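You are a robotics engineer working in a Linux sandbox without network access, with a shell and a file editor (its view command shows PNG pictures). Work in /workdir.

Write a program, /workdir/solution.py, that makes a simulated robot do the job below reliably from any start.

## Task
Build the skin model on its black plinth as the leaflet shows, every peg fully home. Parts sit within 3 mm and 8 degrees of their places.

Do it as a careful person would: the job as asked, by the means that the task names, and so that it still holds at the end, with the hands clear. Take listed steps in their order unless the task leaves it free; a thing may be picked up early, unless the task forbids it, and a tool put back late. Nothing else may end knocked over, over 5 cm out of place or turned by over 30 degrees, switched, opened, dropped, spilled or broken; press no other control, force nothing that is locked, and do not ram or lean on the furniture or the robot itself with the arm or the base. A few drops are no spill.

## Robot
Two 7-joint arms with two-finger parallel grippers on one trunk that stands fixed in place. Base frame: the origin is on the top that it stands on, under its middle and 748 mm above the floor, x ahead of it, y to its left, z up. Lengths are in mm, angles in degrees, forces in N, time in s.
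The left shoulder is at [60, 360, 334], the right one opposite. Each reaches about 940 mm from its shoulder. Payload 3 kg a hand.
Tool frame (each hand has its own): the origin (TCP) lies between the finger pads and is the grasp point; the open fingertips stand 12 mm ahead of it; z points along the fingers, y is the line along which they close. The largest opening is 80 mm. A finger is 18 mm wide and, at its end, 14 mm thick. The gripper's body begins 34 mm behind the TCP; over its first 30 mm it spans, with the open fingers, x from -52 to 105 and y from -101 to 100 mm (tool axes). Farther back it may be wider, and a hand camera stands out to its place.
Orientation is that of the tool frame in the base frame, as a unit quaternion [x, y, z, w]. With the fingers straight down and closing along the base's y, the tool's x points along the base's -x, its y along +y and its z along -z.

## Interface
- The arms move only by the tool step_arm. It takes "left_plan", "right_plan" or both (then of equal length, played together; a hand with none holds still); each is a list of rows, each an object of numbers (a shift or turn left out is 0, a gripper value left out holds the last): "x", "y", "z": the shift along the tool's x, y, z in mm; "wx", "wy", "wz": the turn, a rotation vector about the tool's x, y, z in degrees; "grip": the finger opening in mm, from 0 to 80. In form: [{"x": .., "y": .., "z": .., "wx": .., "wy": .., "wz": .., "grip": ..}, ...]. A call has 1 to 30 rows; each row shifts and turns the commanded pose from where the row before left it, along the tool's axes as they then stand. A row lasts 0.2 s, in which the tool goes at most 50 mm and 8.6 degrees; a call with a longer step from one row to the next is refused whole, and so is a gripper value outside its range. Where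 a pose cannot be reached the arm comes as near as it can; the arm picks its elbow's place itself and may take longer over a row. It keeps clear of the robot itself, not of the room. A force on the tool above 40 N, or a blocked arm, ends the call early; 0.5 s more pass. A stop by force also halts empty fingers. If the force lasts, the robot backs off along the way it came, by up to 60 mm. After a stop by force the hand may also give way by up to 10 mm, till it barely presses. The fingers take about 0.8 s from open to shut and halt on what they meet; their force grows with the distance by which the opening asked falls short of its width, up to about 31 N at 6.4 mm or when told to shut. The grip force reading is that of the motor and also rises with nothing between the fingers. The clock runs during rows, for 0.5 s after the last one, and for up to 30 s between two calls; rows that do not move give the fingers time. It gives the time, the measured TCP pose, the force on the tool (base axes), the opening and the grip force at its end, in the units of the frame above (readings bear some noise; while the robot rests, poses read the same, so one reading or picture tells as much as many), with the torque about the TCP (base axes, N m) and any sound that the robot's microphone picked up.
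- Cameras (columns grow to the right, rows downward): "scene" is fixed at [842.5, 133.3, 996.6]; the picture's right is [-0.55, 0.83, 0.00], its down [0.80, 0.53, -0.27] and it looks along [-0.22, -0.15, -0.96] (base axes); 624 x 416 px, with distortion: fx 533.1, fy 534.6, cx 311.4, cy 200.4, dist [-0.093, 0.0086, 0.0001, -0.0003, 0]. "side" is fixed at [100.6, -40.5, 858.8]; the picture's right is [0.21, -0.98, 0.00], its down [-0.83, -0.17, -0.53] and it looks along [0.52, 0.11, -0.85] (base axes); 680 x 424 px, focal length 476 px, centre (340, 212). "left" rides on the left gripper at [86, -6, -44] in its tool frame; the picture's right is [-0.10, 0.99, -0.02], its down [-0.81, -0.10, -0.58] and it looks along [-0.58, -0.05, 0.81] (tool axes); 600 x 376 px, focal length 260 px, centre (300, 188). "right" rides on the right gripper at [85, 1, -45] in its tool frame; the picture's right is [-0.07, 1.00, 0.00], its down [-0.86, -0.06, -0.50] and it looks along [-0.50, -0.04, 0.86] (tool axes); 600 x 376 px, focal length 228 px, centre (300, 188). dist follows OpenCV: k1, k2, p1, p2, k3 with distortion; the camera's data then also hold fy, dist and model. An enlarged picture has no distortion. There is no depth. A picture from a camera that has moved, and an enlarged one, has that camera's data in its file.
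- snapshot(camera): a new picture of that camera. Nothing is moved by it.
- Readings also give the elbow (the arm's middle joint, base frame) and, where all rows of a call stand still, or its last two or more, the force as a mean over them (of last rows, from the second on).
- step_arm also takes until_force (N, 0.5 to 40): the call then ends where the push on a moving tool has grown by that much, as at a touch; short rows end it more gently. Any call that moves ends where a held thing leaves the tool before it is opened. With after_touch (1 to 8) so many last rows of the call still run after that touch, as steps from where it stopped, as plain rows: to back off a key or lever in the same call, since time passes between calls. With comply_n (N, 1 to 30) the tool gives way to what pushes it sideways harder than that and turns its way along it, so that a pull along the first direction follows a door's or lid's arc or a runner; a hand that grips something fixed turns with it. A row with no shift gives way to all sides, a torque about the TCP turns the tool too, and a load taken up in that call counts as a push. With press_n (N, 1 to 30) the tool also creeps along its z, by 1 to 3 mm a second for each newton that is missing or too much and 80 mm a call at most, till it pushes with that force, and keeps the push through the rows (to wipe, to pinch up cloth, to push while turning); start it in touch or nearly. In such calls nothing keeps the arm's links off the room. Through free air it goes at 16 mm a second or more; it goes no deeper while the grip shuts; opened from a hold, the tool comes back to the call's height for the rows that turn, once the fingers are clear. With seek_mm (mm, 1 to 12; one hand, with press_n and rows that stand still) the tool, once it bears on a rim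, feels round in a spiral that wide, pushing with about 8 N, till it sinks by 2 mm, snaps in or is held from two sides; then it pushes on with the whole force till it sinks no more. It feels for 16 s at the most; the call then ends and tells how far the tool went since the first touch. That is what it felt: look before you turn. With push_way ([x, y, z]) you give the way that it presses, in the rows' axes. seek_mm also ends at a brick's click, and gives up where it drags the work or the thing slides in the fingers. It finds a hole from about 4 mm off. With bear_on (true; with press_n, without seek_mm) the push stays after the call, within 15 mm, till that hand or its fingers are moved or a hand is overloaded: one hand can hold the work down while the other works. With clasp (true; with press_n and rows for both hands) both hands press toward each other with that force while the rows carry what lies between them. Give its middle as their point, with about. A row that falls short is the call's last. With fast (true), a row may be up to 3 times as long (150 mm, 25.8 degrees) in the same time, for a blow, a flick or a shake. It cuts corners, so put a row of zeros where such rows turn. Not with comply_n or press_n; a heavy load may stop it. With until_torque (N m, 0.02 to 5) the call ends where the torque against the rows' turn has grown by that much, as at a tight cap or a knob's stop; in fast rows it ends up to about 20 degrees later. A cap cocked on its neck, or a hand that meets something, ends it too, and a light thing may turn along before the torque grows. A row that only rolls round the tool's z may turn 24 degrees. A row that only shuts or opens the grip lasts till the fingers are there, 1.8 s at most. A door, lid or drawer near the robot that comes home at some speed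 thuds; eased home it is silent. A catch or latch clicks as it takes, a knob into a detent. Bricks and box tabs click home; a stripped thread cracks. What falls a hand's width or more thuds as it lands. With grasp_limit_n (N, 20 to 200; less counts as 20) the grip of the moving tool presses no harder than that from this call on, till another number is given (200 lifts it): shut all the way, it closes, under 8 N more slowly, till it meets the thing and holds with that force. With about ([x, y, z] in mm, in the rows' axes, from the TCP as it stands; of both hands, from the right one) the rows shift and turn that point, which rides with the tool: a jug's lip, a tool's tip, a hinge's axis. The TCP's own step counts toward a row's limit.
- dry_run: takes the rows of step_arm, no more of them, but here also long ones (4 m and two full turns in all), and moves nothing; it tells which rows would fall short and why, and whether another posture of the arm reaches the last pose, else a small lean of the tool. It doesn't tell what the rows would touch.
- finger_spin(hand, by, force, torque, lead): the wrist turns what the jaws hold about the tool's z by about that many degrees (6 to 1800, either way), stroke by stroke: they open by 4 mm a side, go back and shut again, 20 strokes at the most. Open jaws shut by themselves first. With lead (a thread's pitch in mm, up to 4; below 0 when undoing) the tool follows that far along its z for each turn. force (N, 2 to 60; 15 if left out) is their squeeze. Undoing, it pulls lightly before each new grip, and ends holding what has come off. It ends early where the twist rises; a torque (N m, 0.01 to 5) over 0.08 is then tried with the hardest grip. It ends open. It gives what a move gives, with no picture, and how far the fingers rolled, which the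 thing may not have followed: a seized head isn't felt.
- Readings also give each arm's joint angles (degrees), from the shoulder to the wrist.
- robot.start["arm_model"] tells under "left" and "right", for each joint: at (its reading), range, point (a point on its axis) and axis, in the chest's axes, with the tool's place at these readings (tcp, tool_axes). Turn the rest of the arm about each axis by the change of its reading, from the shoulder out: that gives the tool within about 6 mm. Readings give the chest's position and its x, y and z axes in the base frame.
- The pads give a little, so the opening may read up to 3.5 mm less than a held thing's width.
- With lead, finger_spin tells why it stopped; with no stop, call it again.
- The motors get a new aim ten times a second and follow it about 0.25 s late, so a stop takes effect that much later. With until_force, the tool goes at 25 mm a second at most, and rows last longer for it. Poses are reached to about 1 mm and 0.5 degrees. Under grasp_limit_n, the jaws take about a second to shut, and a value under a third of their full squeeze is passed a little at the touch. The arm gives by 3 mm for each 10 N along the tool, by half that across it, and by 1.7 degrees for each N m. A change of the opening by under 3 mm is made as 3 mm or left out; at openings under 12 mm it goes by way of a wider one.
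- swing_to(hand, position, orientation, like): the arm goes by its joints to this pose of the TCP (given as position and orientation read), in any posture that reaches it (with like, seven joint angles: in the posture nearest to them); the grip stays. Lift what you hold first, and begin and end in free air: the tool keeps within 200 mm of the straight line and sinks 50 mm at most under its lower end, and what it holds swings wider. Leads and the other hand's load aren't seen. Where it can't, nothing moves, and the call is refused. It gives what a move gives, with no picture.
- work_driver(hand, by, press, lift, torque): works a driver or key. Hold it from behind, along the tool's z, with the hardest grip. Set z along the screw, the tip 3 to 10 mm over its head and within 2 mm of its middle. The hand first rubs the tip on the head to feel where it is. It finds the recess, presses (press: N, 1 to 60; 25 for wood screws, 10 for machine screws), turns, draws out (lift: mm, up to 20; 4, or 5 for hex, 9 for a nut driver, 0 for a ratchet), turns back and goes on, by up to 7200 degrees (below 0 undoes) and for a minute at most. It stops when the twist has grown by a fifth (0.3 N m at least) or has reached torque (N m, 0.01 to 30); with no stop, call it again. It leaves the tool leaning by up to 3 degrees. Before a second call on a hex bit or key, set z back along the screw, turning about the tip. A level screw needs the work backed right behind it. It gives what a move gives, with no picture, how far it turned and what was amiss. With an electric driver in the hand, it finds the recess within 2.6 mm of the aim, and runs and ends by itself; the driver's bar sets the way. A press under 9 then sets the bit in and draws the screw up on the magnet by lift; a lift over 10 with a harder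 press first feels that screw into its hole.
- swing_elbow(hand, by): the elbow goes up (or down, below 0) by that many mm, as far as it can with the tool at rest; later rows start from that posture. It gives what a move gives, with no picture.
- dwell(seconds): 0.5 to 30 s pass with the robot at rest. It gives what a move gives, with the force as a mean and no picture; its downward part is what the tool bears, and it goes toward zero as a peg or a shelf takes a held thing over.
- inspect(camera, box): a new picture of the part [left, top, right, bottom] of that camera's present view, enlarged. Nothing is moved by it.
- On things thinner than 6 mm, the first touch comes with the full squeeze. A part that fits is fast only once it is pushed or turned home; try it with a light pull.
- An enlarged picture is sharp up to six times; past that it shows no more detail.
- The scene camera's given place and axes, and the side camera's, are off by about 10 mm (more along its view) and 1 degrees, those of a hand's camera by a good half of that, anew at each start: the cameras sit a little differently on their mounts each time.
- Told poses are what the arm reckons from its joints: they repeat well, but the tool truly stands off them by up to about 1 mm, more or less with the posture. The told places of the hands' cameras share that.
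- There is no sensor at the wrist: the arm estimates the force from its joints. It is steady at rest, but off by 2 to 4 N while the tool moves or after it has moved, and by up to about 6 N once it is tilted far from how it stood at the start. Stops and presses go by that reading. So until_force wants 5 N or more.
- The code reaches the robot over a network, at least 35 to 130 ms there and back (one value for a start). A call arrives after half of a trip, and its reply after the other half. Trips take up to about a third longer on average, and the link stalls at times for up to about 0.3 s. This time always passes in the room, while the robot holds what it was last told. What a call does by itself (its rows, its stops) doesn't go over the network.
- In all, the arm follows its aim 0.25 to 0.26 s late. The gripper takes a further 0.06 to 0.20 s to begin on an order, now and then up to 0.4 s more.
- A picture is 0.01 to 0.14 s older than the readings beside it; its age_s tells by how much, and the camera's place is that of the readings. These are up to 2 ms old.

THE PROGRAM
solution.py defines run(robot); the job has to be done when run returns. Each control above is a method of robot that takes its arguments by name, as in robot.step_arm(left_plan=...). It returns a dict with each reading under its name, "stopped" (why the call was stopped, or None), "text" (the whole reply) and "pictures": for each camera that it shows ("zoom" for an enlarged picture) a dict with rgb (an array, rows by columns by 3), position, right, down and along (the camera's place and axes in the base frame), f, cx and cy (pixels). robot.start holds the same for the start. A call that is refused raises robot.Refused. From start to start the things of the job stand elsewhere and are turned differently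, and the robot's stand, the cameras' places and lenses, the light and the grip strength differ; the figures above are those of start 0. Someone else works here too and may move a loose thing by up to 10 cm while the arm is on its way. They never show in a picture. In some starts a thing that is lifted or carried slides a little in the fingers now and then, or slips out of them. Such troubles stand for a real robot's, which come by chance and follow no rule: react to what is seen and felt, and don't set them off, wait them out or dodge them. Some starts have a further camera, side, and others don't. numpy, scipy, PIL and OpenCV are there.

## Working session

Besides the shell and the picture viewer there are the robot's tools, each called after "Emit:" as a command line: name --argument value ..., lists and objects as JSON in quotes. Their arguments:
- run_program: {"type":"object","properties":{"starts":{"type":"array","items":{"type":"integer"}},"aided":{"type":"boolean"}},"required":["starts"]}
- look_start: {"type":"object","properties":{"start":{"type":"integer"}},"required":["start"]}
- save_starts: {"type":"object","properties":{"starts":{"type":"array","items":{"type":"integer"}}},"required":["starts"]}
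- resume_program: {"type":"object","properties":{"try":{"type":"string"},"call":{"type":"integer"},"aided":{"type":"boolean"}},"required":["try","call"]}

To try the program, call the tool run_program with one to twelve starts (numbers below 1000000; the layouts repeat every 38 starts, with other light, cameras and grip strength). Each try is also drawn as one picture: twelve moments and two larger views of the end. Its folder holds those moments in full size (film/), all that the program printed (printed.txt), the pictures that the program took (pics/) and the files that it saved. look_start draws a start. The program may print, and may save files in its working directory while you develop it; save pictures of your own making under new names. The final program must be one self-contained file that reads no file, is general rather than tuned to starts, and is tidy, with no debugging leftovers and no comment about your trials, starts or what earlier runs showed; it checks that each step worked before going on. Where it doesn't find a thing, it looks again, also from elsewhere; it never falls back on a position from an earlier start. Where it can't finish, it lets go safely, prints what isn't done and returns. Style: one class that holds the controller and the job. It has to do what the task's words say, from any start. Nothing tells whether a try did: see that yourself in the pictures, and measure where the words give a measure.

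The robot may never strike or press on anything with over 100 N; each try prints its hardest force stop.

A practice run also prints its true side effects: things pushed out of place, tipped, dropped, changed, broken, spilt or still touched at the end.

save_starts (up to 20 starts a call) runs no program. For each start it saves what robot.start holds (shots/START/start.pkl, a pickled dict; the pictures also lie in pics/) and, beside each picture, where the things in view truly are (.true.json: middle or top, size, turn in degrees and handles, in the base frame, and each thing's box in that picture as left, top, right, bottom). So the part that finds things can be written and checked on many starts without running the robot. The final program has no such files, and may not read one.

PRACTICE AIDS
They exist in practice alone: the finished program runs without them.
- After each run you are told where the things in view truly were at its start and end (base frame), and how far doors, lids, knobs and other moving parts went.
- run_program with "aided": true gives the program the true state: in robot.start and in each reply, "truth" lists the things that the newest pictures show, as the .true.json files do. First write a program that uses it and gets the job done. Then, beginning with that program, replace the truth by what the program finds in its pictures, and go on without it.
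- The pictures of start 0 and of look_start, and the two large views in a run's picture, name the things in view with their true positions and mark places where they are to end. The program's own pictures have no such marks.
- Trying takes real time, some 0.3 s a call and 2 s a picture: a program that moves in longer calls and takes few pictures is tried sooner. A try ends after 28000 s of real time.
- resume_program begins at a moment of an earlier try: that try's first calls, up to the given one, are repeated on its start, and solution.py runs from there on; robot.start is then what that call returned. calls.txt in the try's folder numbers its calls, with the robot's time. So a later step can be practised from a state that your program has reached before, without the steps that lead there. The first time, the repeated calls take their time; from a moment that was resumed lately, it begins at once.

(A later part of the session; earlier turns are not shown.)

```bash
cd /workdir && ls && cat build.sh && wc -l src/* && cat src/10_geometry.py
```

```text
__pycache__
ba.py
build.sh
core.py
dev.py
mont.py
offline.py
pics
rect.py
runs
shots
solution.py
src
start0
t.py
tr.py
v
#!/bin/bash
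cd /workdir && cat src/*.py > core.py && python3 -c "import core"
  200 src/10_geometry.py
   66 src/20_arm.py
  170 src/30_pictures.py
   19 src/35_parts.py
   25 src/40_class.py
  235 src/50_seeing.py
  715 total
"""Builds the skin model on its plinth, in the order that the leaflet gives.

The hand cameras are calibrated on the board.  Every part is found by its colour and outline and
located by fitting its shape to the edges in several pictures.  One hand sets each part while the
other watches.  Lengths are in mm, angles in degrees, poses are 4 x 4 matrices in the base frame.
"""
import itertools
from types import SimpleNamespace as Record

import cv2
import numpy as np
from scipy import ndimage
from scipy.spatial import ConvexHull
from scipy.spatial.transform import Rotation


# ---------------------------------------------------------------- poses

def frame(position=(0, 0, 0), rotation=np.eye(3)):
    pose = np.eye(4)
    pose[:3, :3], pose[:3, 3] = rotation, position
    return pose


def turn(axis, degrees):
    axis = np.eye(3)['xyz'.index(axis)] if isinstance(axis, str) else axis
    return frame(rotation=cv2.Rodrigues(axis * np.radians(degrees))[0])


def inverse(pose):
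    return frame(-pose[:3, 3] @ pose[:3, :3], pose[:3, :3].T)


def apply(pose, points):
    return np.asarray(points, float) @ pose[:3, :3].T + pose[:3, 3]


def raised(pose, height):
    return frame((0, 0, height)) @ pose


def unit(vectors):
    return vectors / np.maximum(np.linalg.norm(vectors, axis=-1, keepdims=True), 1e-9)


def rotation_between(a, b):
    """The rotation vector (base axes, radians) that turns pose a into pose b."""
    return Rotation.from_matrix(b[..., :3, :3] @ np.swapaxes(a[..., :3, :3], -1, -2)).as_rotvec()


def separation(a, b):
    """Distance and angle between two poses."""
    return np.linalg.norm(a[:3, 3] - b[:3, 3]), np.degrees(np.linalg.norm(rotation_between(a, b)))


def nudged(pose, step, pivot):
    """The pose shifted by step[:3] and turned about the pivot by the rotation vector step[3:]."""
    rotation = cv2.Rodrigues(np.array(step[3:], float))[0]
    return frame(pivot + step[:3] - rotation @ pivot, rotation) @ pose


def aligning(a, b):
    """The shortest turn that takes direction a to direction b."""
    return frame(rotation=Rotation.align_vectors([b], [a])[0].as_matrix())


def fingers_down(yaw, pitch=0):
    return turn('z', yaw) @ turn('y', 180 + pitch)


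def between(a, b, count, long_way=False):
    """Evenly spaced poses after a, up to and including b."""
    spin = rotation_between(a, b)
    if long_way:
        spin = spin - 2 * np.pi * unit(spin)
    return [nudged(a, np.r_[b[:3, 3] - a[:3, 3], spin] * i / count, a[:3, 3]) for i in range(1, count + 1)]


# ---------------------------------------------------------------- shapes

def box(x, y, z):
    return np.array(list(itertools.product(x, y, z)), float)


def slab(length, width, height, x=0, y=0):
    return box((x - length / 2, x + length / 2), (y - width / 2, y + width / 2), (0, height))


def circle(x, y, z, radius, count=20):
    angle = np.arange(count) * 2 * np.pi / count
    return np.c_[x + radius * np.cos(angle), y + radius * np.sin(angle), np.full(count, z)]


def lathe(*profile, x=0, y=0):
    """A convex solid of revolution, from (height, radius) pairs."""
    return np.vstack([circle(x, y, z, radius) for z, radius in profile])


def stud(x, y, z):
    return lathe((z - 1, 3.9), (z + 6.3, 3.9), (z + 8, 2.7), x=x, y=y)


def peg(x=0):
    return lathe((0, 2.7), (1.6, 3.85), (13, 3.85), x=x)


def vessel_loop():
    rings = [apply(frame((0, 0, 56)) @ turn('y', -a), circle(10, 0, 0, 3.5)) for a in range(0, 181, 30)]
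    return ([peg(-10), peg(10), box((-16, 16), (-5.8, 5.8), (12.2, 17.8))]
            + [lathe((17, 3.5), (56, 3.5), x=x) for x in (-10, 10)]
            + [np.vstack(pair) for pair in zip(rings, rings[1:])])


def depth_outside(shape, points):
    """How far the points (in the shape's own frame) lie outside it, at the least."""
    heights = points @ shape.planes[:, :3].T + shape.planes[:, 3]
    return np.maximum.reduceat(heights, shape.starts, axis=-1).min(-1)


def solid(pieces, spacing, holes=()):
    """A shape made of convex pieces.  Each row of `edges` is a point on an edge, the edge's
    direction and the normals of the two faces that meet there; hole mouths count as edges."""
    planes, edges = [], []
    for corners in pieces:
        hull = ConvexHull(corners)
        planes.append(np.unique(hull.equations.round(5), axis=0))
        for i, neighbours in enumerate(hull.neighbors):
            for k, j in enumerate(neighbours):
                left, right = hull.equations[i, :3], hull.equations[j, :3]
                if j > i and left @ right < 0.9999:
                    a, b = corners[np.delete(hull.simplices[i], k)]
                    count = max(1, round(np.linalg.norm(b - a) / spacing))
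                    points = a + np.outer((np.arange(count) + 0.5) / count, b - a)
                    edges.append(np.c_[points, np.tile(np.r_[unit(b - a), left, right], (count, 1))])
    for hole in holes:
        rim, up = circle(*hole), np.array([0, 0, 1 if hole[2] else -1])
        edges.append(np.c_[rim, unit(np.cross(up, rim - hole[:3])), np.tile(up, (len(rim), 2))])
    edges, corners = np.vstack(edges).reshape(-1, 4, 3), np.vstack(pieces)
    low, high = corners.min(0), corners.max(0)
    shape = Record(edges=edges, planes=np.vstack(planes), low=low, high=high,
                   starts=np.cumsum([0] + [len(p) for p in planes[:-1]]), middle=(low + high) / 2,
                   radius=np.linalg.norm(high - low) / 2, corners=corners[ConvexHull(corners).vertices])
    skin = np.vstack([corners, edges[:, 0]])
    shape.skin = skin[np.unique((skin / 3).round(), axis=0, return_index=True)[1]]
    cloud = np.random.default_rng(0).uniform(low - 7, high + 7, (12000, 3))
    depth = depth_outside(shape, cloud)
    shape.inner, shape.halo = cloud[abs(depth + 3.2) < 2][:90], cloud[abs(depth - 5.5) < 1.5][:90]
    return shape


def scaled(shape, scale):
    copy = Record(**{key: value * scale for key, value in vars(shape).items()})
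    copy.starts, copy.planes = shape.starts, shape.planes * [1, 1, 1, scale]
    copy.edges = shape.edges * [[scale], [1], [1], [1]]
    return copy


def screened(shape, pose, points, eye, margin):
    """Which of the points the shape, grown by the margin, hides from the eye."""
    hidden = np.zeros(len(points), bool)
    points, eye = apply(inverse(pose), points), apply(inverse(pose), eye)
    rays, lengths = unit(eye - points), np.linalg.norm(eye - points, axis=1) - 30
    sides = (np.array([shape.low - 2 - margin, shape.high + 2 + margin])[:, None] - points) / (rays + 1e-12)
    near = np.maximum(sides.min(0).max(1), 0) < np.minimum(sides.max(0).min(1), lengths)
    if near.any():
        slopes = rays[near] @ shape.planes[:, :3].T + 1e-12
        hits = (margin - shape.planes[:, 3] - points[near] @ shape.planes[:, :3].T) / slopes
        enter = np.maximum.reduceat(np.where(slopes < 0, hits, 0), shape.starts, axis=1)
        leave = np.minimum.reduceat(np.where(slopes > 0, hits, np.inf), shape.starts, axis=1)
        hidden[near] = (enter < np.minimum(leave, lengths[near, None])).any(1)
    return hidden


# The kit at its nominal size.  x runs along the model, its front is at -y, z is up from each foot.
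HOLDERS = [(180, 10, 14), (240, 10, 14), (300, 10, 14), (200, -70, 14), (280, -70, 14), (200, 90, 36)]
SHAPES = {
    'board': solid([slab(660, 300, -8)], 12),
    'holders': solid([slab(44, 26, z, x, y) for x, y, z in HOLDERS] + [lathe((0, 5), (6, 5), (7, 4), x=280, y=90)], 5,
                     [(x, 10, 14, 4.3) for x in (180, 240, 300)] + [(200, 90, 36, 3.2)]
                     + [(x, -70, 14, 4.3) for x in (190, 210, 270, 290)]),
    'plinth': solid([slab(270, 90, 18), stud(-85, 12, 18), stud(60, 12, 18)], 6),
    'fat': solid([slab(240, 58, 28), stud(-90, 15, 28), stud(50, 15, 28)], 4,
                 [(x, -14, 28, 4.2) for x in (-105, -85, -55, -35, 8, 55, 98)] + [(x, 12, 0, 4.2) for x in (-85, 60)]),
    'dermis': solid([slab(240, 28, 60), stud(-60, 0, 60), stud(95, 0, 60)], 4, [(x, 0, 0, 4.2) for x in (-90, 50)]),
    'epidermis': solid([slab(240, 28, 16), stud(-100, 0, 16), stud(-10, 0, 16)], 4,
                       [(x, 0, 0, 4.2) for x in (-60, 95)]),
    'horny': solid([slab(160, 28, 14), lathe((13, 8.5), (15, 8.5), (16.3, 6), (17, 2), x=55)], 4,
                   [(x, 0, 0, 4.2) for x in (-60, 30)]),
    'vein': solid(vessel_loop(), 2),
    'nerve': solid([peg(), lathe((12, 7), (15, 7)), lathe((14, 3), (31, 3)),
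                    lathe((29.5, 3), (35.5, 6.5), (43.5, 8.4), (53, 6.3), (59, 2))], 2),
    'sweat': solid([peg(), lathe((12, 7), (15, 7)), lathe((14, 3), (83, 3)),
                    lathe((16, 5.5), (20, 8.3), (25, 10), (29, 10.2), (34, 9), (38, 7.3), (40, 5))], 2),
    'follicle': solid([peg(), lathe((12, 6), (17, 10), (24, 11.4), (35, 8.4)), lathe((34, 8.4), (48, 8.3)),
                       lathe((47, 6), (77, 6), (78, 5.2))], 2, [(0, 0, 78, 3.9)]),
    'oil': solid([lathe((0, 11.7), (1, 12.5), (13, 12.5), (14, 11.7))], 2, [(0, 0, 14, 6.4)]),
    'hair': solid([lathe((0, 1.5), (1.5, 2.5), (80, 2.5), (95, 1.2))], 2),
}
SHAPES['artery'] = SHAPES['vein']
LEAFLET = solid([np.vstack([box((-195, 0), (-220, 220), (0,)), box((-195, -150), (-220, 220), (266,))])], 8)
```

```bash
cd /workdir && cat src/20_arm.py src/30_pictures.py src/35_parts.py src/40_class.py
```

```text
# ---------------------------------------------------------------- the robot's build

HANDS = ('left', 'right')
OTHER = {'left': 'right', 'right': 'left'}
SIDE = {'left': 1, 'right': -1}

# In the tool frame: body, box on its back, camera and its stalk, flange, last link and its button.
PALM = solid([np.vstack([box((-20, 20), (-103, 103), (-34,)), box((-24, 24), (-103, 103), (-110,)),
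                         box((-32, 32), (-25, 25), (-94, -110))]),
              box((-53, -20), (-18, 18), (-43, -82)),
              np.array([(x, y, z) for x, z in ((68, -58), (97, -41), (116, -68), (88, -90)) for y in (-22, 22)]),
              np.vstack([box((25,), (-12, 12), (-84, -102)), box((85,), (-12, 12), (-62, -82))]),
              circle(0, 0, 0, 47, 10).repeat(2, 0) + [(0, 0, -108), (0, 0, -175)] * 10,
              box((-30, 30), (-100, 100), (-110, -155))], 15)
FINGER = solid([np.vstack([box((-9, 9), (0, 14.5), (-7, 9)), box((-6.5, 6.5), (0, 14.5), (12,))]),
                np.vstack([box((-9, 9), (7, 15.5), (-4,)), box((-10.5, 10.5), (11, 26.5), (-21, -34))])], 6)


def gripper(tool, gap):
    """The gripper as (shape, pose) pairs."""
    return [(PALM, tool)] + [(FINGER, tool @ turn('z', a) @ frame((0, gap / 2, 0))) for a in (0, 180)]


def read_arm(model, chest):
    axes = unit(np.array(model['axis'], float) @ chest[:3, :3].T)
    cross = np.array([np.cross(np.eye(3), axis) for axis in axes])
    limits = np.array(model['range'], float)
    return Record(at=np.array(model['at'], float), axes=axes, points=apply(chest, model['point']), cross=cross,
                  low=limits[:, 0], high=limits[:, 1],
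                  tool=chest @ frame(model['tcp'], Rotation.from_matrix(np.array(model['tool_axes']).T).as_matrix()))


def forward(arm, joints):
    """For rows of joint angles: the tool's poses, and each joint's axis and a point on it."""
    angles = np.radians(np.atleast_2d(joints) - arm.at)[:, :, None, None]
    links = np.tile(np.eye(4), (len(angles), 7, 1, 1))
    links[..., :3, :3] += np.sin(angles) * arm.cross + (1 - np.cos(angles)) * (arm.cross @ arm.cross)
    links[..., :3, 3] = arm.points - np.einsum('njab,jb->nja', links[..., :3, :3], arm.points)
    for j in range(1, 7):
        links[:, j] = links[:, j - 1] @ links[:, j]
    return (links[:, 6] @ arm.tool, np.einsum('njab,jb->nja', links[..., :3, :3], arm.axes),
            np.einsum('njab,jb->nja', links[..., :3, :3], arm.points) + links[..., :3, 3])


def reach(arm, poses, joints, rounds=40, ease=0.25):
    """Joint angles for the poses, searched from the given ones, and how many degrees they keep
    from the limits (-1 where the pose isn't reached).  `ease` draws the elbow up."""
    poses, joints = np.array(poses), np.array(joints, float)
    for step in range(rounds + 1):
        tools, axes, points = forward(arm, joints)
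        error = np.c_[(poses[:, :3, 3] - tools[:, :3, 3]) / 300, rotation_between(tools, poses)]
        if step == rounds:
            break
        columns = np.concatenate([np.cross(axes, tools[:, None, :3, 3] - points) / 300, axes], 2)
        wish = np.clip(joints, arm.low + 25, arm.high - 25) - joints * [1, 1, 1.5, 1, 1.1, 1, 1]
        wish = np.radians(wish) * ease * (step < rounds - 6)
        rest = error - np.einsum('nja,nj->na', columns, wish)
        gram = np.swapaxes(columns, 1, 2) @ columns + 0.002 * np.eye(6)
        change = np.degrees(wish + (columns @ np.linalg.solve(gram, rest[..., None]))[..., 0])
        joints += change / np.maximum(1, np.abs(change).max(1, keepdims=True) / 20)
        joints = np.clip(joints, arm.low, arm.high)
    margin = np.minimum(joints - arm.low, arm.high - joints).min(1)
    margin = np.minimum(margin, joints[:, 3] - 32)      # the elbow is not to be stretched out
    return joints, np.where(np.abs(error).max(1) < 0.003, margin, -1)


# ---------------------------------------------------------------- pictures

# Hue, saturation and brightness, with the bare table as neutral and of brightness 1.
COLOURS = {
    'board': ((160, 225), (0.12, 0.48), (0.5, 9)),
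    'plinth': ((-90, 400), (-1, 0.35), (-1, 0.56)),
    'fat': ((37, 60), (0.33, 2), (0.3, 9)),
    'dermis': ((-35, 5), (0.17, 0.43), (0.3, 9)),
    'epidermis': ((4, 25), (0.3, 0.63), (0.25, 9)),
    'horny': ((17, 50), (0.11, 0.38), (0.4, 9)),
    'artery': ((-14, 9), (0.44, 2), (0.15, 9)),
    'vein': ((208, 238), (0.48, 2), (0.2, 9)),
    'nerve': ((-90, 400), (-1, 0.12), (0.5, 9)),
    'sweat': ((125, 168), (0.32, 2), (0.2, 9)),
    'follicle': ((256, 302), (0.26, 2), (0.25, 9)),
    'oil': ((19, 38), (0.54, 2), (0.25, 9)),
    'hair': ((-90, 400), (-1, 0.42), (-1, 0.4)),
    'table': ((-90, 400), (-1, 0.12), (0.48, 9)),
}


def develop(view, white):
    """Prepares a picture: `tones` for finding edges, `hsv` for telling colours."""
    rgb = view.rgb.astype(np.float32)
    soft = cv2.GaussianBlur(rgb, (0, 0), 0.7)
    red, green, blue = np.log(soft + 25).transpose(2, 0, 1)
    view.tones = np.dstack([np.log(rgb.mean(2) + 25), 1.5 * (red - green), 1.2 * (blue - green)])
    view.hsv = cv2.cvtColor(soft / white.astype(np.float32), cv2.COLOR_RGB2HSV)
    view.hsv[..., 0] = (view.hsv[..., 0] + 50) % 360 - 50
    view.masks = {}


def colour_mask(view, name):
    """How well each pixel has the thing's colour, from 0 to 255."""
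    if name not in view.masks:
        mask = 255
        for channel, (low, high), soft in zip(view.hsv.transpose(2, 0, 1), COLOURS[name], (8, 0.08, 0.14)):
            mask = mask * np.clip(np.minimum(channel - low, high - channel) / soft + 0.5, 0, 1)
        if name in ('nerve', 'hair'):       # they match the table or the plinth, so they must also stand out
            width = 2 * int(view.f / 16) + 1
            around = cv2.medianBlur(view.rgb, min(width, 201)).astype(np.float32)
            contrast = np.abs(cv2.GaussianBlur(view.rgb, (0, 0), 0.8) - around).max(2) / (around.mean(2) + 25)
            contrast = cv2.morphologyEx(contrast, cv2.MORPH_CLOSE, np.ones((width // 6,) * 2, np.uint8))
            mask = mask * np.clip(contrast / 0.05 - 0.7, 0, 1)
        view.masks[name] = mask.astype(np.uint8)
    return view.masks[name]


def project(view, points):
    """Pixels of the points, their depths, and which of them lie in the picture."""
    local = apply(inverse(view.pose), points)
    depth = np.maximum(local[..., 2], 1)
    pixels = view.f * local[..., :2] / depth[..., None] + view.centre
    return pixels, depth, (depth > 20) & (pixels > 3).all(-1) & (pixels < view.size - 4).all(-1)


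def sample(image, pixels):
    flat = pixels.reshape(len(pixels), -1, 2).astype(np.float32)
    values = cv2.remap(image, flat, None, cv2.INTER_LINEAR, borderMode=cv2.BORDER_REPLICATE)
    return values.reshape(pixels.shape[:-1] + image.shape[2:]).astype(np.float32)


def in_sight(view, points, screens):
    seen = project(view, points)[2]
    for shape, pose in view.screens + screens:
        if seen.any():
            seen[seen] = ~screened(shape, pose, points[seen], view.pose[:3, 3], 2 if shape is PALM or shape is FINGER else -0.7)
    return seen


def visible_edges(view, shape, pose, screens):
    """Points on the shape's edges that show in the view, the edges' directions (with the shape on
    their one and same side) and which of them lie on its silhouette."""
    points, directions, left, right = shape.edges.transpose(1, 0, 2)
    rays = unit(apply(inverse(pose), view.pose[:3, 3]) - points)
    facing = np.array([(left * rays).sum(1), (right * rays).sum(1)])
    bend = (left * right).sum(1)
    rim = facing[0] * facing[1] < 0
    across = np.cross(rays, directions)
    keep = (rim | (facing.min(0) > 0.08) & ((bend < 0.8) | (bend > 0.9999))) & (np.linalg.norm(across, axis=1) > 0.2)
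    directions = directions * np.where((across * (left + right)).sum(1) < 0, -1, 1)[:, None]
    points, directions, rim = apply(pose, points[keep]), directions[keep] @ pose[:3, :3].T, rim[keep]
    seen = in_sight(view, points, screens)
    seen[seen] = ~screened(shape, pose, points[seen], view.pose[:3, 3], -0.06)
    return points[seen], directions[seen], rim[seen]


def match_edges(view, name, shape, pose, screens, span):
    """Seeks the picture's edges up to `span` mm beside the shape's.  Gives the edge points, the
    directions across them, how far the picture's edge lies that way, its strength and a pixel's size."""
    points, directions, rim = visible_edges(view, shape, pose, screens)
    if len(points) < 4:
        return None
    across = unit(np.cross(view.pose[:3, 3] - points, directions))
    pixels = project(view, points)[0]
    along = unit(project(view, points + 0.1 * directions)[0] - pixels)
    shift = (project(view, points + 0.1 * across)[0] - pixels) * 10
    shift -= along * (shift * along).sum(1, keepdims=True)
    pixel = 1 / np.linalg.norm(shift, axis=1)
    span = np.maximum(span, 2.2 * pixel)
    count = int(np.clip(np.median(span / pixel) / 0.7, 4, 22))
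    steps = np.arange(-count - 3, count + 4) / count
    lines = pixels[:, None] + (span[:, None] * steps)[..., None] * shift[:, None]
    tones = sample(view.tones, lines[:, :, None] + along[:, None, None] * [[-1.2], [0], [1.2]]).mean(2)
    slope = np.linalg.norm(tones[:, 3:-1] - tones[:, 1:-3], axis=2)
    before, peak, after = slope[:, :-2], slope[:, 1:-1], slope[:, 2:]
    strength = np.clip(np.log(peak / 0.02 + 1e-6) / 2.5, 0, 1.5) * (peak >= before) * (peak > after)
    merit = strength * np.exp(-0.9 * steps[3:-3] ** 2)
    if name in COLOURS:
        colour = sample(colour_mask(view, name), lines) / 255
        ends_here = np.clip(colour[:, :-6] + colour[:, 1:-5] - colour[:, 5:-1] - colour[:, 6:], -0.3, 1.5)
        merit = merit * np.where(rim[:, None], 0.6 + ends_here, 1)
    best = np.arange(len(points)), merit.argmax(1)
    fraction = 0.5 * (after - before)[best] / np.maximum((2 * peak - before - after)[best], 1e-6)
    offset = (best[1] - count + np.clip(fraction, -0.5, 0.5)) / count * span
    return Record(points=points, across=across, offset=offset, strength=np.minimum(strength[best] * 2, 1), pixel=pixel)


def gripper_mask(view):
    """1 where the view is free of both grippers."""
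    grid = np.stack(np.meshgrid(*(np.arange(2, n, 4) for n in view.size)), -1)
    far = apply(view.pose, 330 * unit(np.dstack([(grid - view.centre) / view.f, np.ones(grid.shape[:2])])).reshape(-1, 3))
    hidden = sum(screened(shape, pose, far, view.pose[:3, 3], 3) for shape, pose in view.screens)
    return cv2.resize(np.uint8(hidden == 0).reshape(grid.shape[:2]), tuple(view.size), interpolation=cv2.INTER_NEAREST)


# The space over the table in which things are sought, as a grid indexed by z, y, x.
CELL, GRID_ORIGIN, GRID_SIZE = 2.5, np.array([200, -680, -20]), (256, 544)


def grid_points(cells, height):
    return np.c_[np.asarray(cells)[:, ::-1] * CELL + GRID_ORIGIN[:2], np.full(len(cells), height)]


def agreement(views, name, heights):
    """For each cell at these heights, the share of the views that show the colour there."""
    votes = np.zeros((len(heights), GRID_SIZE[1], GRID_SIZE[0], 2), np.uint16)
    for view in views:
        if 'free' not in view.masks:
            view.masks['free'] = gripper_mask(view)
        layers = np.dstack([colour_mask(view, name), np.full_like(view.masks['free'], 255)]) * view.masks['free'][..., None]
        camera = np.array([[view.f, 0, view.centre[0]], [0, view.f, view.centre[1]], [0, 0, 1]]) @ inverse(view.pose)[:3]
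        rows = np.arange(view.size[1])
        layers[view.pose[2, 2] + view.pose[2, 1] * (rows - view.centre[1]) / view.f > -0.3] = 0
        for level, height in zip(votes, heights):
            plane = camera @ [[CELL, 0, GRID_ORIGIN[0]], [0, CELL, GRID_ORIGIN[1]], [0, 0, height], [0, 0, 1]]
            level += cv2.warpPerspective(layers, plane, GRID_SIZE, flags=cv2.INTER_LINEAR | cv2.WARP_INVERSE_MAP)
    return votes[..., 0] / np.maximum(votes[..., 1], np.float32(600))


def triangulated_features(views):
    """Places of the printed details that show in two views."""
    finder, places = cv2.SIFT_create(900, contrastThreshold=0.025), [np.zeros((0, 3))]
    features = []
    for view in views:
        spots, looks = finder.detectAndCompute(cv2.cvtColor(view.rgb, cv2.COLOR_RGB2GRAY), None)
        if len(spots) > 2:
            pixels = np.array([spot.pt for spot in spots])
            rays = np.c_[(pixels - view.centre) / view.f, np.ones(len(spots))] @ view.pose[:3, :3].T
            features.append((view.pose[:3, 3], unit(rays), looks))
    for (eye_a, rays_a, looks_a), (eye_b, rays_b, looks_b) in itertools.combinations(features, 2):
        pairs = [m for m, n in cv2.BFMatcher().knnMatch(looks_a, looks_b, k=2) if m.distance < 0.75 * n.distance]
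        a, b = rays_a[[m.queryIdx for m in pairs]], rays_b[[m.trainIdx for m in pairs]]
        normal, base = np.cross(a, b), eye_b - eye_a
        good = (np.linalg.norm(normal, axis=1) > 0.15) & (np.abs(unit(normal) @ base) < 1.5)
        distance = (np.cross(base, b[good]) * normal[good]).sum(1) / (normal[good] ** 2).sum(1)
        places.append(eye_a + a[good] * distance[:, None])
    return np.vstack(places)


# ---------------------------------------------------------------- what the leaflet shows

UPRIGHT = np.eye(4)
def _p(height, rests, flips): return Record(height=height, rests=[UPRIGHT]+rests, flips=flips)
PARTS = {
    'fat': _p(28, [turn('x', 90)], 'xyz'),
    'dermis': _p(60, [turn('x', 90)], 'xyz'),
    'epidermis': _p(16, [turn('x', 90)], 'xyz'),
    'horny': _p(14, [turn('x', 90)], 'xyz'),
    'vein': _p(70, [turn('x', 93)], 'x'),
    'artery': _p(70, [turn('x', 93)], 'x'),
    'sweat': _p(83, [turn('x', 95)], ''),
    'follicle': _p(78, [turn('x', 96)], ''),
    'oil': _p(14, [turn('x', 90)], ''),
    'nerve': _p(59, [turn('x', 88)], ''),
    'hair': _p(95, [turn('x', 90)], 'x'),
}


# ---------------------------------------------------------------- the job

class Setback(Exception):
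    """A step did not go as planned."""


class SkinModelBuilder:
    def __init__(self, robot):
        self.robot = robot
        self.state = dict(robot.start)
        self.rng = np.random.default_rng(0)
        chest = frame(self.state['chest position'], np.array(self.state['chest axes']).T)
        self.arms = {hand: read_arm(robot.start['arm_model'][hand], chest) for hand in HANDS}
        self.mount_error = {hand: np.eye(4) for hand in HANDS}
        self.white = {hand: np.full(3, 140.0) for hand in HANDS}
        self.scale, self.shapes = 1.0, dict(SHAPES, leaflet=LEAFLET)
        self.poses = {}

    def tool(self, hand):
        return frame(self.state[hand + '_position'], Rotation.from_quat(self.state[hand + '_orientation']).as_matrix())

    def gap(self, hand):
        return self.state[hand + '_finger_gap']
```

```bash
cd /workdir && cat src/50_seeing.py
```

```text
    # ------------------------------------------------------------ measuring in pictures

    def as_view(self, hand, picture):
        axes = Rotation.from_matrix(np.array([picture['right'], picture['down'], picture['along']]).T)
        told = frame(picture['position'], axes.as_matrix())
        rgb = np.ascontiguousarray(picture['rgb'], np.uint8)
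        view = Record(hand=hand, rgb=rgb, f=float(picture['f']), pose=told @ self.mount_error[hand],
                      centre=np.array([picture['cx'], picture['cy']]) - 0.5, size=np.array(rgb.shape[1::-1]),
                      screens=[piece for h in HANDS for piece in gripper(self.tool(h), self.gap(h))])
        develop(view, self.white[hand])
        return view

    def middle(self, name):
        return apply(self.poses[name], self.shapes[name].middle)

    def things(self, but=(), poses=None):
        return [(self.shapes[name], pose) for name, pose in (poses or self.poses).items() if name not in but]

    def rescale(self, scale):
        self.scale = scale
        self.shapes.update({name: scaled(shape, scale) for name, shape in SHAPES.items()})

    def edges_of(self, view, name, span):
        return match_edges(view, name, self.shapes[name], self.poses[name], self.things((name, 'board')), span)

    def fit(self, views, loose, spans, fixed=(), shake=0.01, calibrate=False):
        """Moves things so that their edges meet those in the views, seeking ever less widely.

        `loose` gives each thing's uncertainty: (mm, degrees), or six values and the frame that they
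        hold in.  `fixed` things only steady the views, each of which may be off by `shake` mm.
        With `calibrate`, the cameras' mounts and the kit's scale are fitted as well.
        """
        spreads, axes = [], {}
        for name, spread in loose.items():
            own_frame = np.ndim(spread[1]) == 2
            axes[name] = spread[1] if own_frame else frame(self.middle(name))
            spreads.append(spread[0] if own_frame else np.repeat(spread, 3))
        spreads += [np.repeat([shake, shake / 6], 3)] * len(views)
        spreads += [np.repeat([8, 1] if calibrate else [1e-4, 1e-5], 3)] * 2
        spreads = np.r_[(np.array(spreads) * np.repeat([1, np.pi / 180], 3)).ravel(), 0.05 if calibrate else 1e-7]
        slots = {key: slice(6 * i, 6 * i + 6) for i, key in enumerate([*loose, *range(len(views)), *HANDS])}
        moved = np.zeros(len(spreads))

        def effect(match, pose):
            return np.c_[match.across @ pose[:3, :3], np.cross(match.points - pose[:3, 3], match.across) @ pose[:3, :3]]

        for span in spans:
            rows, matches = [], []
            for (i, view), name in itertools.product(enumerate(views), [*loose, *fixed]):
                match = self.edges_of(view, name, span if name in loose else min(span, 3))
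                if match is not None:
                    row = np.zeros((len(match.points), len(spreads)))
                    if name in loose:
                        row[:, slots[name]] = effect(match, axes[name])
                    row[:, slots[i]] = row[:, slots[view.hand]] = -effect(match, view.pose)
                    row[:, -1] = ((match.points - self.poses[name][:3, 3]) * match.across).sum(1)
                    rows.append(row * spreads)
                    matches.append((match.offset, match.strength, np.hypot(0.15, 0.4 * match.pixel)))
            if not rows:
                return
            rows, (offset, strength, noise) = np.vstack(rows), np.hstack(matches)
            noise, step = np.hypot(noise, span / 5), np.zeros(len(spreads))
            for slack in (3, 2, 1.3, 1.3):
                weight = 0.25 * strength / noise ** 2 / (1 + ((offset - rows @ step) / (slack * noise)) ** 2) ** 2
                step = np.linalg.solve((rows.T * weight) @ rows + np.eye(len(step)), rows.T @ (weight * offset) - moved)
            moved += step
            change = {key: nudged(np.eye(4), (step * spreads)[slot], np.zeros(3)) for key, slot in slots.items()}
            for name in loose:
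                self.poses[name] = axes[name] @ change[name] @ inverse(axes[name]) @ self.poses[name]
            for i, view in enumerate(views):
                view.pose = view.pose @ change[view.hand] @ change[i]
            if calibrate:
                self.mount_error = {hand: self.mount_error[hand] @ change[hand] for hand in HANDS}
                self.rescale(self.scale * (1 + step[-1] * spreads[-1]))

    def evidence(self, views, name):
        """How many of a thing's edge points the views should show, the share of them that they do
        show, and the share of its surface that has its colour."""
        found, coloured = [[]], [[]]
        for view in views:
            match = self.edges_of(view, name, 1.5)
            if match is not None:
                found.append(match.strength * np.exp(-(match.offset / np.hypot(0.6, 0.7 * match.pixel)) ** 4))
                inner = apply(self.poses[name], self.shapes[name].inner)
                inner = inner[in_sight(view, inner, self.things((name, 'board')))]
                if len(inner) and name in COLOURS:
                    coloured.append(sample(colour_mask(view, name), project(view, inner)[0]) / 255)
        found, coloured = np.concatenate(found), np.concatenate(coloured)
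        return Record(count=len(found), edges=found.sum() / (len(found) + 3), colour=coloured.sum() / (len(coloured) + 1))

    # ------------------------------------------------------------ finding things

    def find_board(self, views):
        """Balances the colours on the table, finds board and plinth and calibrates on them."""
        bare = box(np.arange(350, 650, 15), np.r_[-600:-380:15, 390:610:15], (0,))
        for hand in HANDS:
            own = [view for view in views if view.hand == hand]
            shades = [sample(view.rgb, project(view, bare)[0])[in_sight(view, bare, [])] for view in own]
            self.white[hand] = np.median(np.vstack(shades), axis=0)
            for view in own:
                develop(view, self.white[hand])
        blue = ndimage.binary_opening(agreement(views, 'board', [3])[0] > 0.45, iterations=2)
        labels, count = ndimage.label(ndimage.binary_dilation(blue, iterations=12))
        if not count:
            raise Setback('the board is not to be seen')
        blue &= labels == np.bincount(labels[blue]).argmax()
        centre, size, yaw = cv2.minAreaRect(grid_points(np.argwhere(blue), 0)[:, :2].astype(np.float32))
        self.rescale(np.clip(max(size) / 660, 0.88, 1.1))
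        board = frame((*centre, 3)) @ turn('z', (yaw + 90 * (size[0] < size[1])) % 180)
        self.poses.update(board=board)
        self.fit(views, {'board': ((20, 20, 10, 0.3, 0.3, 3), board)}, (20, 14, 10, 7), calibrate=True)
        board = self.poses['board']
        self.poses.update(holders=board, plinth=board @ frame((0, -40 * self.scale, 0)))
        self.calibrate(views, ('board', 'holders', 'plinth'), (9, 7, 5, 3, 2, 1))
        if min(self.evidence(views, name).edges for name in ('holders', 'plinth')) < 0.4:
            raise Setback('the plinth is not to be seen')

    def calibrate(self, views, names, spans):
        level = ((5, 5, 5, 0.1, 0.1, 2), self.poses['plinth'])
        loose = {name: level if name in ('board', 'holders', 'plinth') else (3, 3) for name in names}
        self.fit(views, loose, spans, calibrate=True)

    def table_height(self):
        return self.poses['plinth'][2, 3] + self.shapes['board'].low[2]

    def find_leaflet(self, views):
        """Finds the leaflet, which leans behind the board, so as to keep clear of it."""
        points = triangulated_features(views) - (0, 0, self.table_height())
        behind = apply(inverse(self.poses['board']), points)[:, 1] > 130
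        points = points[behind & (points[:, 0] > 40) & (abs(points[:, 2] - 140) < 125) & (abs(points[:, 1]) < 450)]
        best = (20, None)
        for yaw in np.arange(-35, 35, 0.5):
            x, y, z = apply(turn('z', -yaw), points).T
            foot = x + z * 150 / 266
            on_sheet = abs(foot - np.median(foot)) < 3 if len(foot) else foot
            if on_sheet.sum() > best[0]:
                place = np.median(foot[on_sheet]), np.percentile(y[on_sheet], (0.5, 99.5)).mean(), self.table_height()
                best = on_sheet.sum(), turn('z', yaw) @ frame(place)
        if best[1] is None:
            raise Setback('the leaflet is not to be seen')
        self.poses['leaflet'] = best[1]

    def map_table(self, views):
        """Marks the table's extent, and the cells on it that aren't bare."""
        bare = sum(agreement(views, name, [self.table_height() + 3])[0] for name in ('table', 'board')) > 0.55
        labels, _ = ndimage.label(ndimage.binary_closing(ndimage.binary_opening(bare, iterations=3), iterations=5))
        cells = np.argwhere(labels == np.bincount(labels[labels > 0]).argmax())[:, ::-1].astype(np.int32)
        self.table = cv2.fillConvexPoly(np.zeros(bare.shape, np.uint8), cv2.convexHull(cells), 1) > 0
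        return self.table & ~bare

    def colour_volume(self, views, name):
        """Where over the table the views agree on the part's colour, outside all known things."""
        heights = np.arange(GRID_ORIGIN[2], 125, CELL)
        volume = agreement(views, name, heights) ** 2
        volume *= ndimage.binary_dilation(self.table, iterations=4) & (heights > self.table_height() - 1)[:, None, None]
        cells = np.argwhere(volume > 0.12)
        points = cells[:, ::-1] * CELL + GRID_ORIGIN
        for shape, pose in self.things((name,)):
            local = apply(inverse(pose), points)
            near = np.flatnonzero(((local > shape.low - 6) & (local < shape.high + 6)).all(1))
            for chunk in np.array_split(near, len(near) // 20000 + 1):
                margin = 6 if shape is LEAFLET else 0 if shape is self.shapes['board'] else 1.5
                volume[tuple(cells[chunk[depth_outside(shape, local[chunk]) < margin]].T)] = 0
        return volume

    def likely_poses(self, views, name):
        """Poses, best first, in which the part would fill the space that has its colour."""
        shape, volume = self.shapes[name], self.colour_volume(views, name)
        probes = np.vstack([shape.inner, shape.halo]) - shape.middle
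        signs = np.r_[np.full(len(shape.inner), 1 / len(shape.inner)), np.full(len(shape.halo), -1 / len(shape.halo))]

        def fullest(places, rotations):
            points = probes @ np.swapaxes(rotations, 1, 2) + places[:, None]
            fill = ndimage.map_coordinates(volume, ((points - GRID_ORIGIN) / CELL).T[::-1], order=1).T @ signs
            return fill.max(), places[fill.argmax()], rotations[fill.argmax()]

        def climb(guess, shift, lean, spin, count):
            steps = self.rng.normal(size=(count, 6)) * np.r_[shift, shift, shift / 2, np.radians([lean, lean, spin])]
            steps[0] = 0
            return fullest(guess[1] + steps[:, :3], Rotation.from_rotvec(steps[:, 3:]).as_matrix() @ guess[2])

        solid_part = np.maximum(volume - 0.3, 0)
        heap = ndimage.gaussian_filter(solid_part.sum(0), shape.radius / 4 / CELL)
        peaks = np.argwhere((heap == ndimage.maximum_filter(heap, 9)) & (heap > max(0.03 * heap.max(), 1e-3)))
        guesses = []
        for y, x in sorted(peaks, key=lambda cell: -heap[tuple(cell)])[:6]:
            reach_cells = int(shape.radius / 3 / CELL) + 2
            column = solid_part[:, max(y - reach_cells, 0):y + reach_cells, max(x - reach_cells, 0):x + reach_cells]
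            level = np.average(np.arange(len(volume)), weights=column.sum((1, 2)) + 1e-9)
            place = np.array([x, y, level]) * CELL + GRID_ORIGIN
            for rest in PARTS[name].rests:
                starts = [climb((0, place, (turn('z', yaw) @ rest)[:3, :3]), shape.radius / 7, 3, 8, 80)
                          for yaw in range(0, 360, 20)]
                for guess in sorted(starts, key=lambda g: -g[0])[:3]:
                    for size in (6, 5, 4, 3, 2, 1.5, 1):
                        guess = climb(guess, size, *[min(size * 70 / shape.radius, 10)] * 2, 100)
                    guesses.append(guess)
        poses = []
        for fill, place, rotation in sorted(guesses, key=lambda g: -g[0]):
            pose = frame(place, rotation) @ frame(-shape.middle)
            corners = apply(pose, shape.corners)
            if fill > 0.45 * max(g[0] for g in guesses) and all(
                    depth_outside(shape, apply(inverse(other), corners)).max() > 3 + shape.radius / 15 for other in poses):
                poses.append(pose)
        return poses[:6]

    def turn_right_way(self, views, name):
        """Of the poses that give a part nearly the same outline, takes the one whose details show."""
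        shape, start, options = self.shapes[name], self.poses[name], []
        centre = frame((0, 0, PARTS[name].height * self.scale / 2))
        for flip in [np.eye(4)] + [turn(axis, 180) for axis in PARTS[name].flips]:
            self.poses[name] = start @ centre @ flip @ inverse(centre)
            self.fit(views, {name: (3, 3)}, (2.5, 1.5, 1))
            seen = self.evidence(views, name)
            sunk = apply(self.poses[name], shape.corners)[:, 2].min() < self.table_height() - 4
            options.append(((seen.edges - 0.45) * seen.count - 1000 * sunk, self.poses[name]))
        self.poses[name] = max(options, key=lambda option: option[0])[1]

    def detect(self, views, name):
        """Seeks a part anywhere in the views; tells whether it was found."""
        self.poses.pop(name, None)
        best = (0.3, None)
        for pose in self.likely_poses(views, name):
            self.poses[name] = pose
            self.fit(views, {name: (6, 12)}, (6, 5, 4, 3, 2, 1.5, 1))
            seen = self.evidence(views, name)
            merit = seen.edges * min(1, seen.colour + 0.3)
            if seen.count > 40 and merit > best[0]:
                best = merit, self.poses[name]
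        self.poses.pop(name, None)
        if best[1] is not None:
            self.poses[name] = best[1]
            self.turn_right_way(views, name)
        return name in self.poses
```

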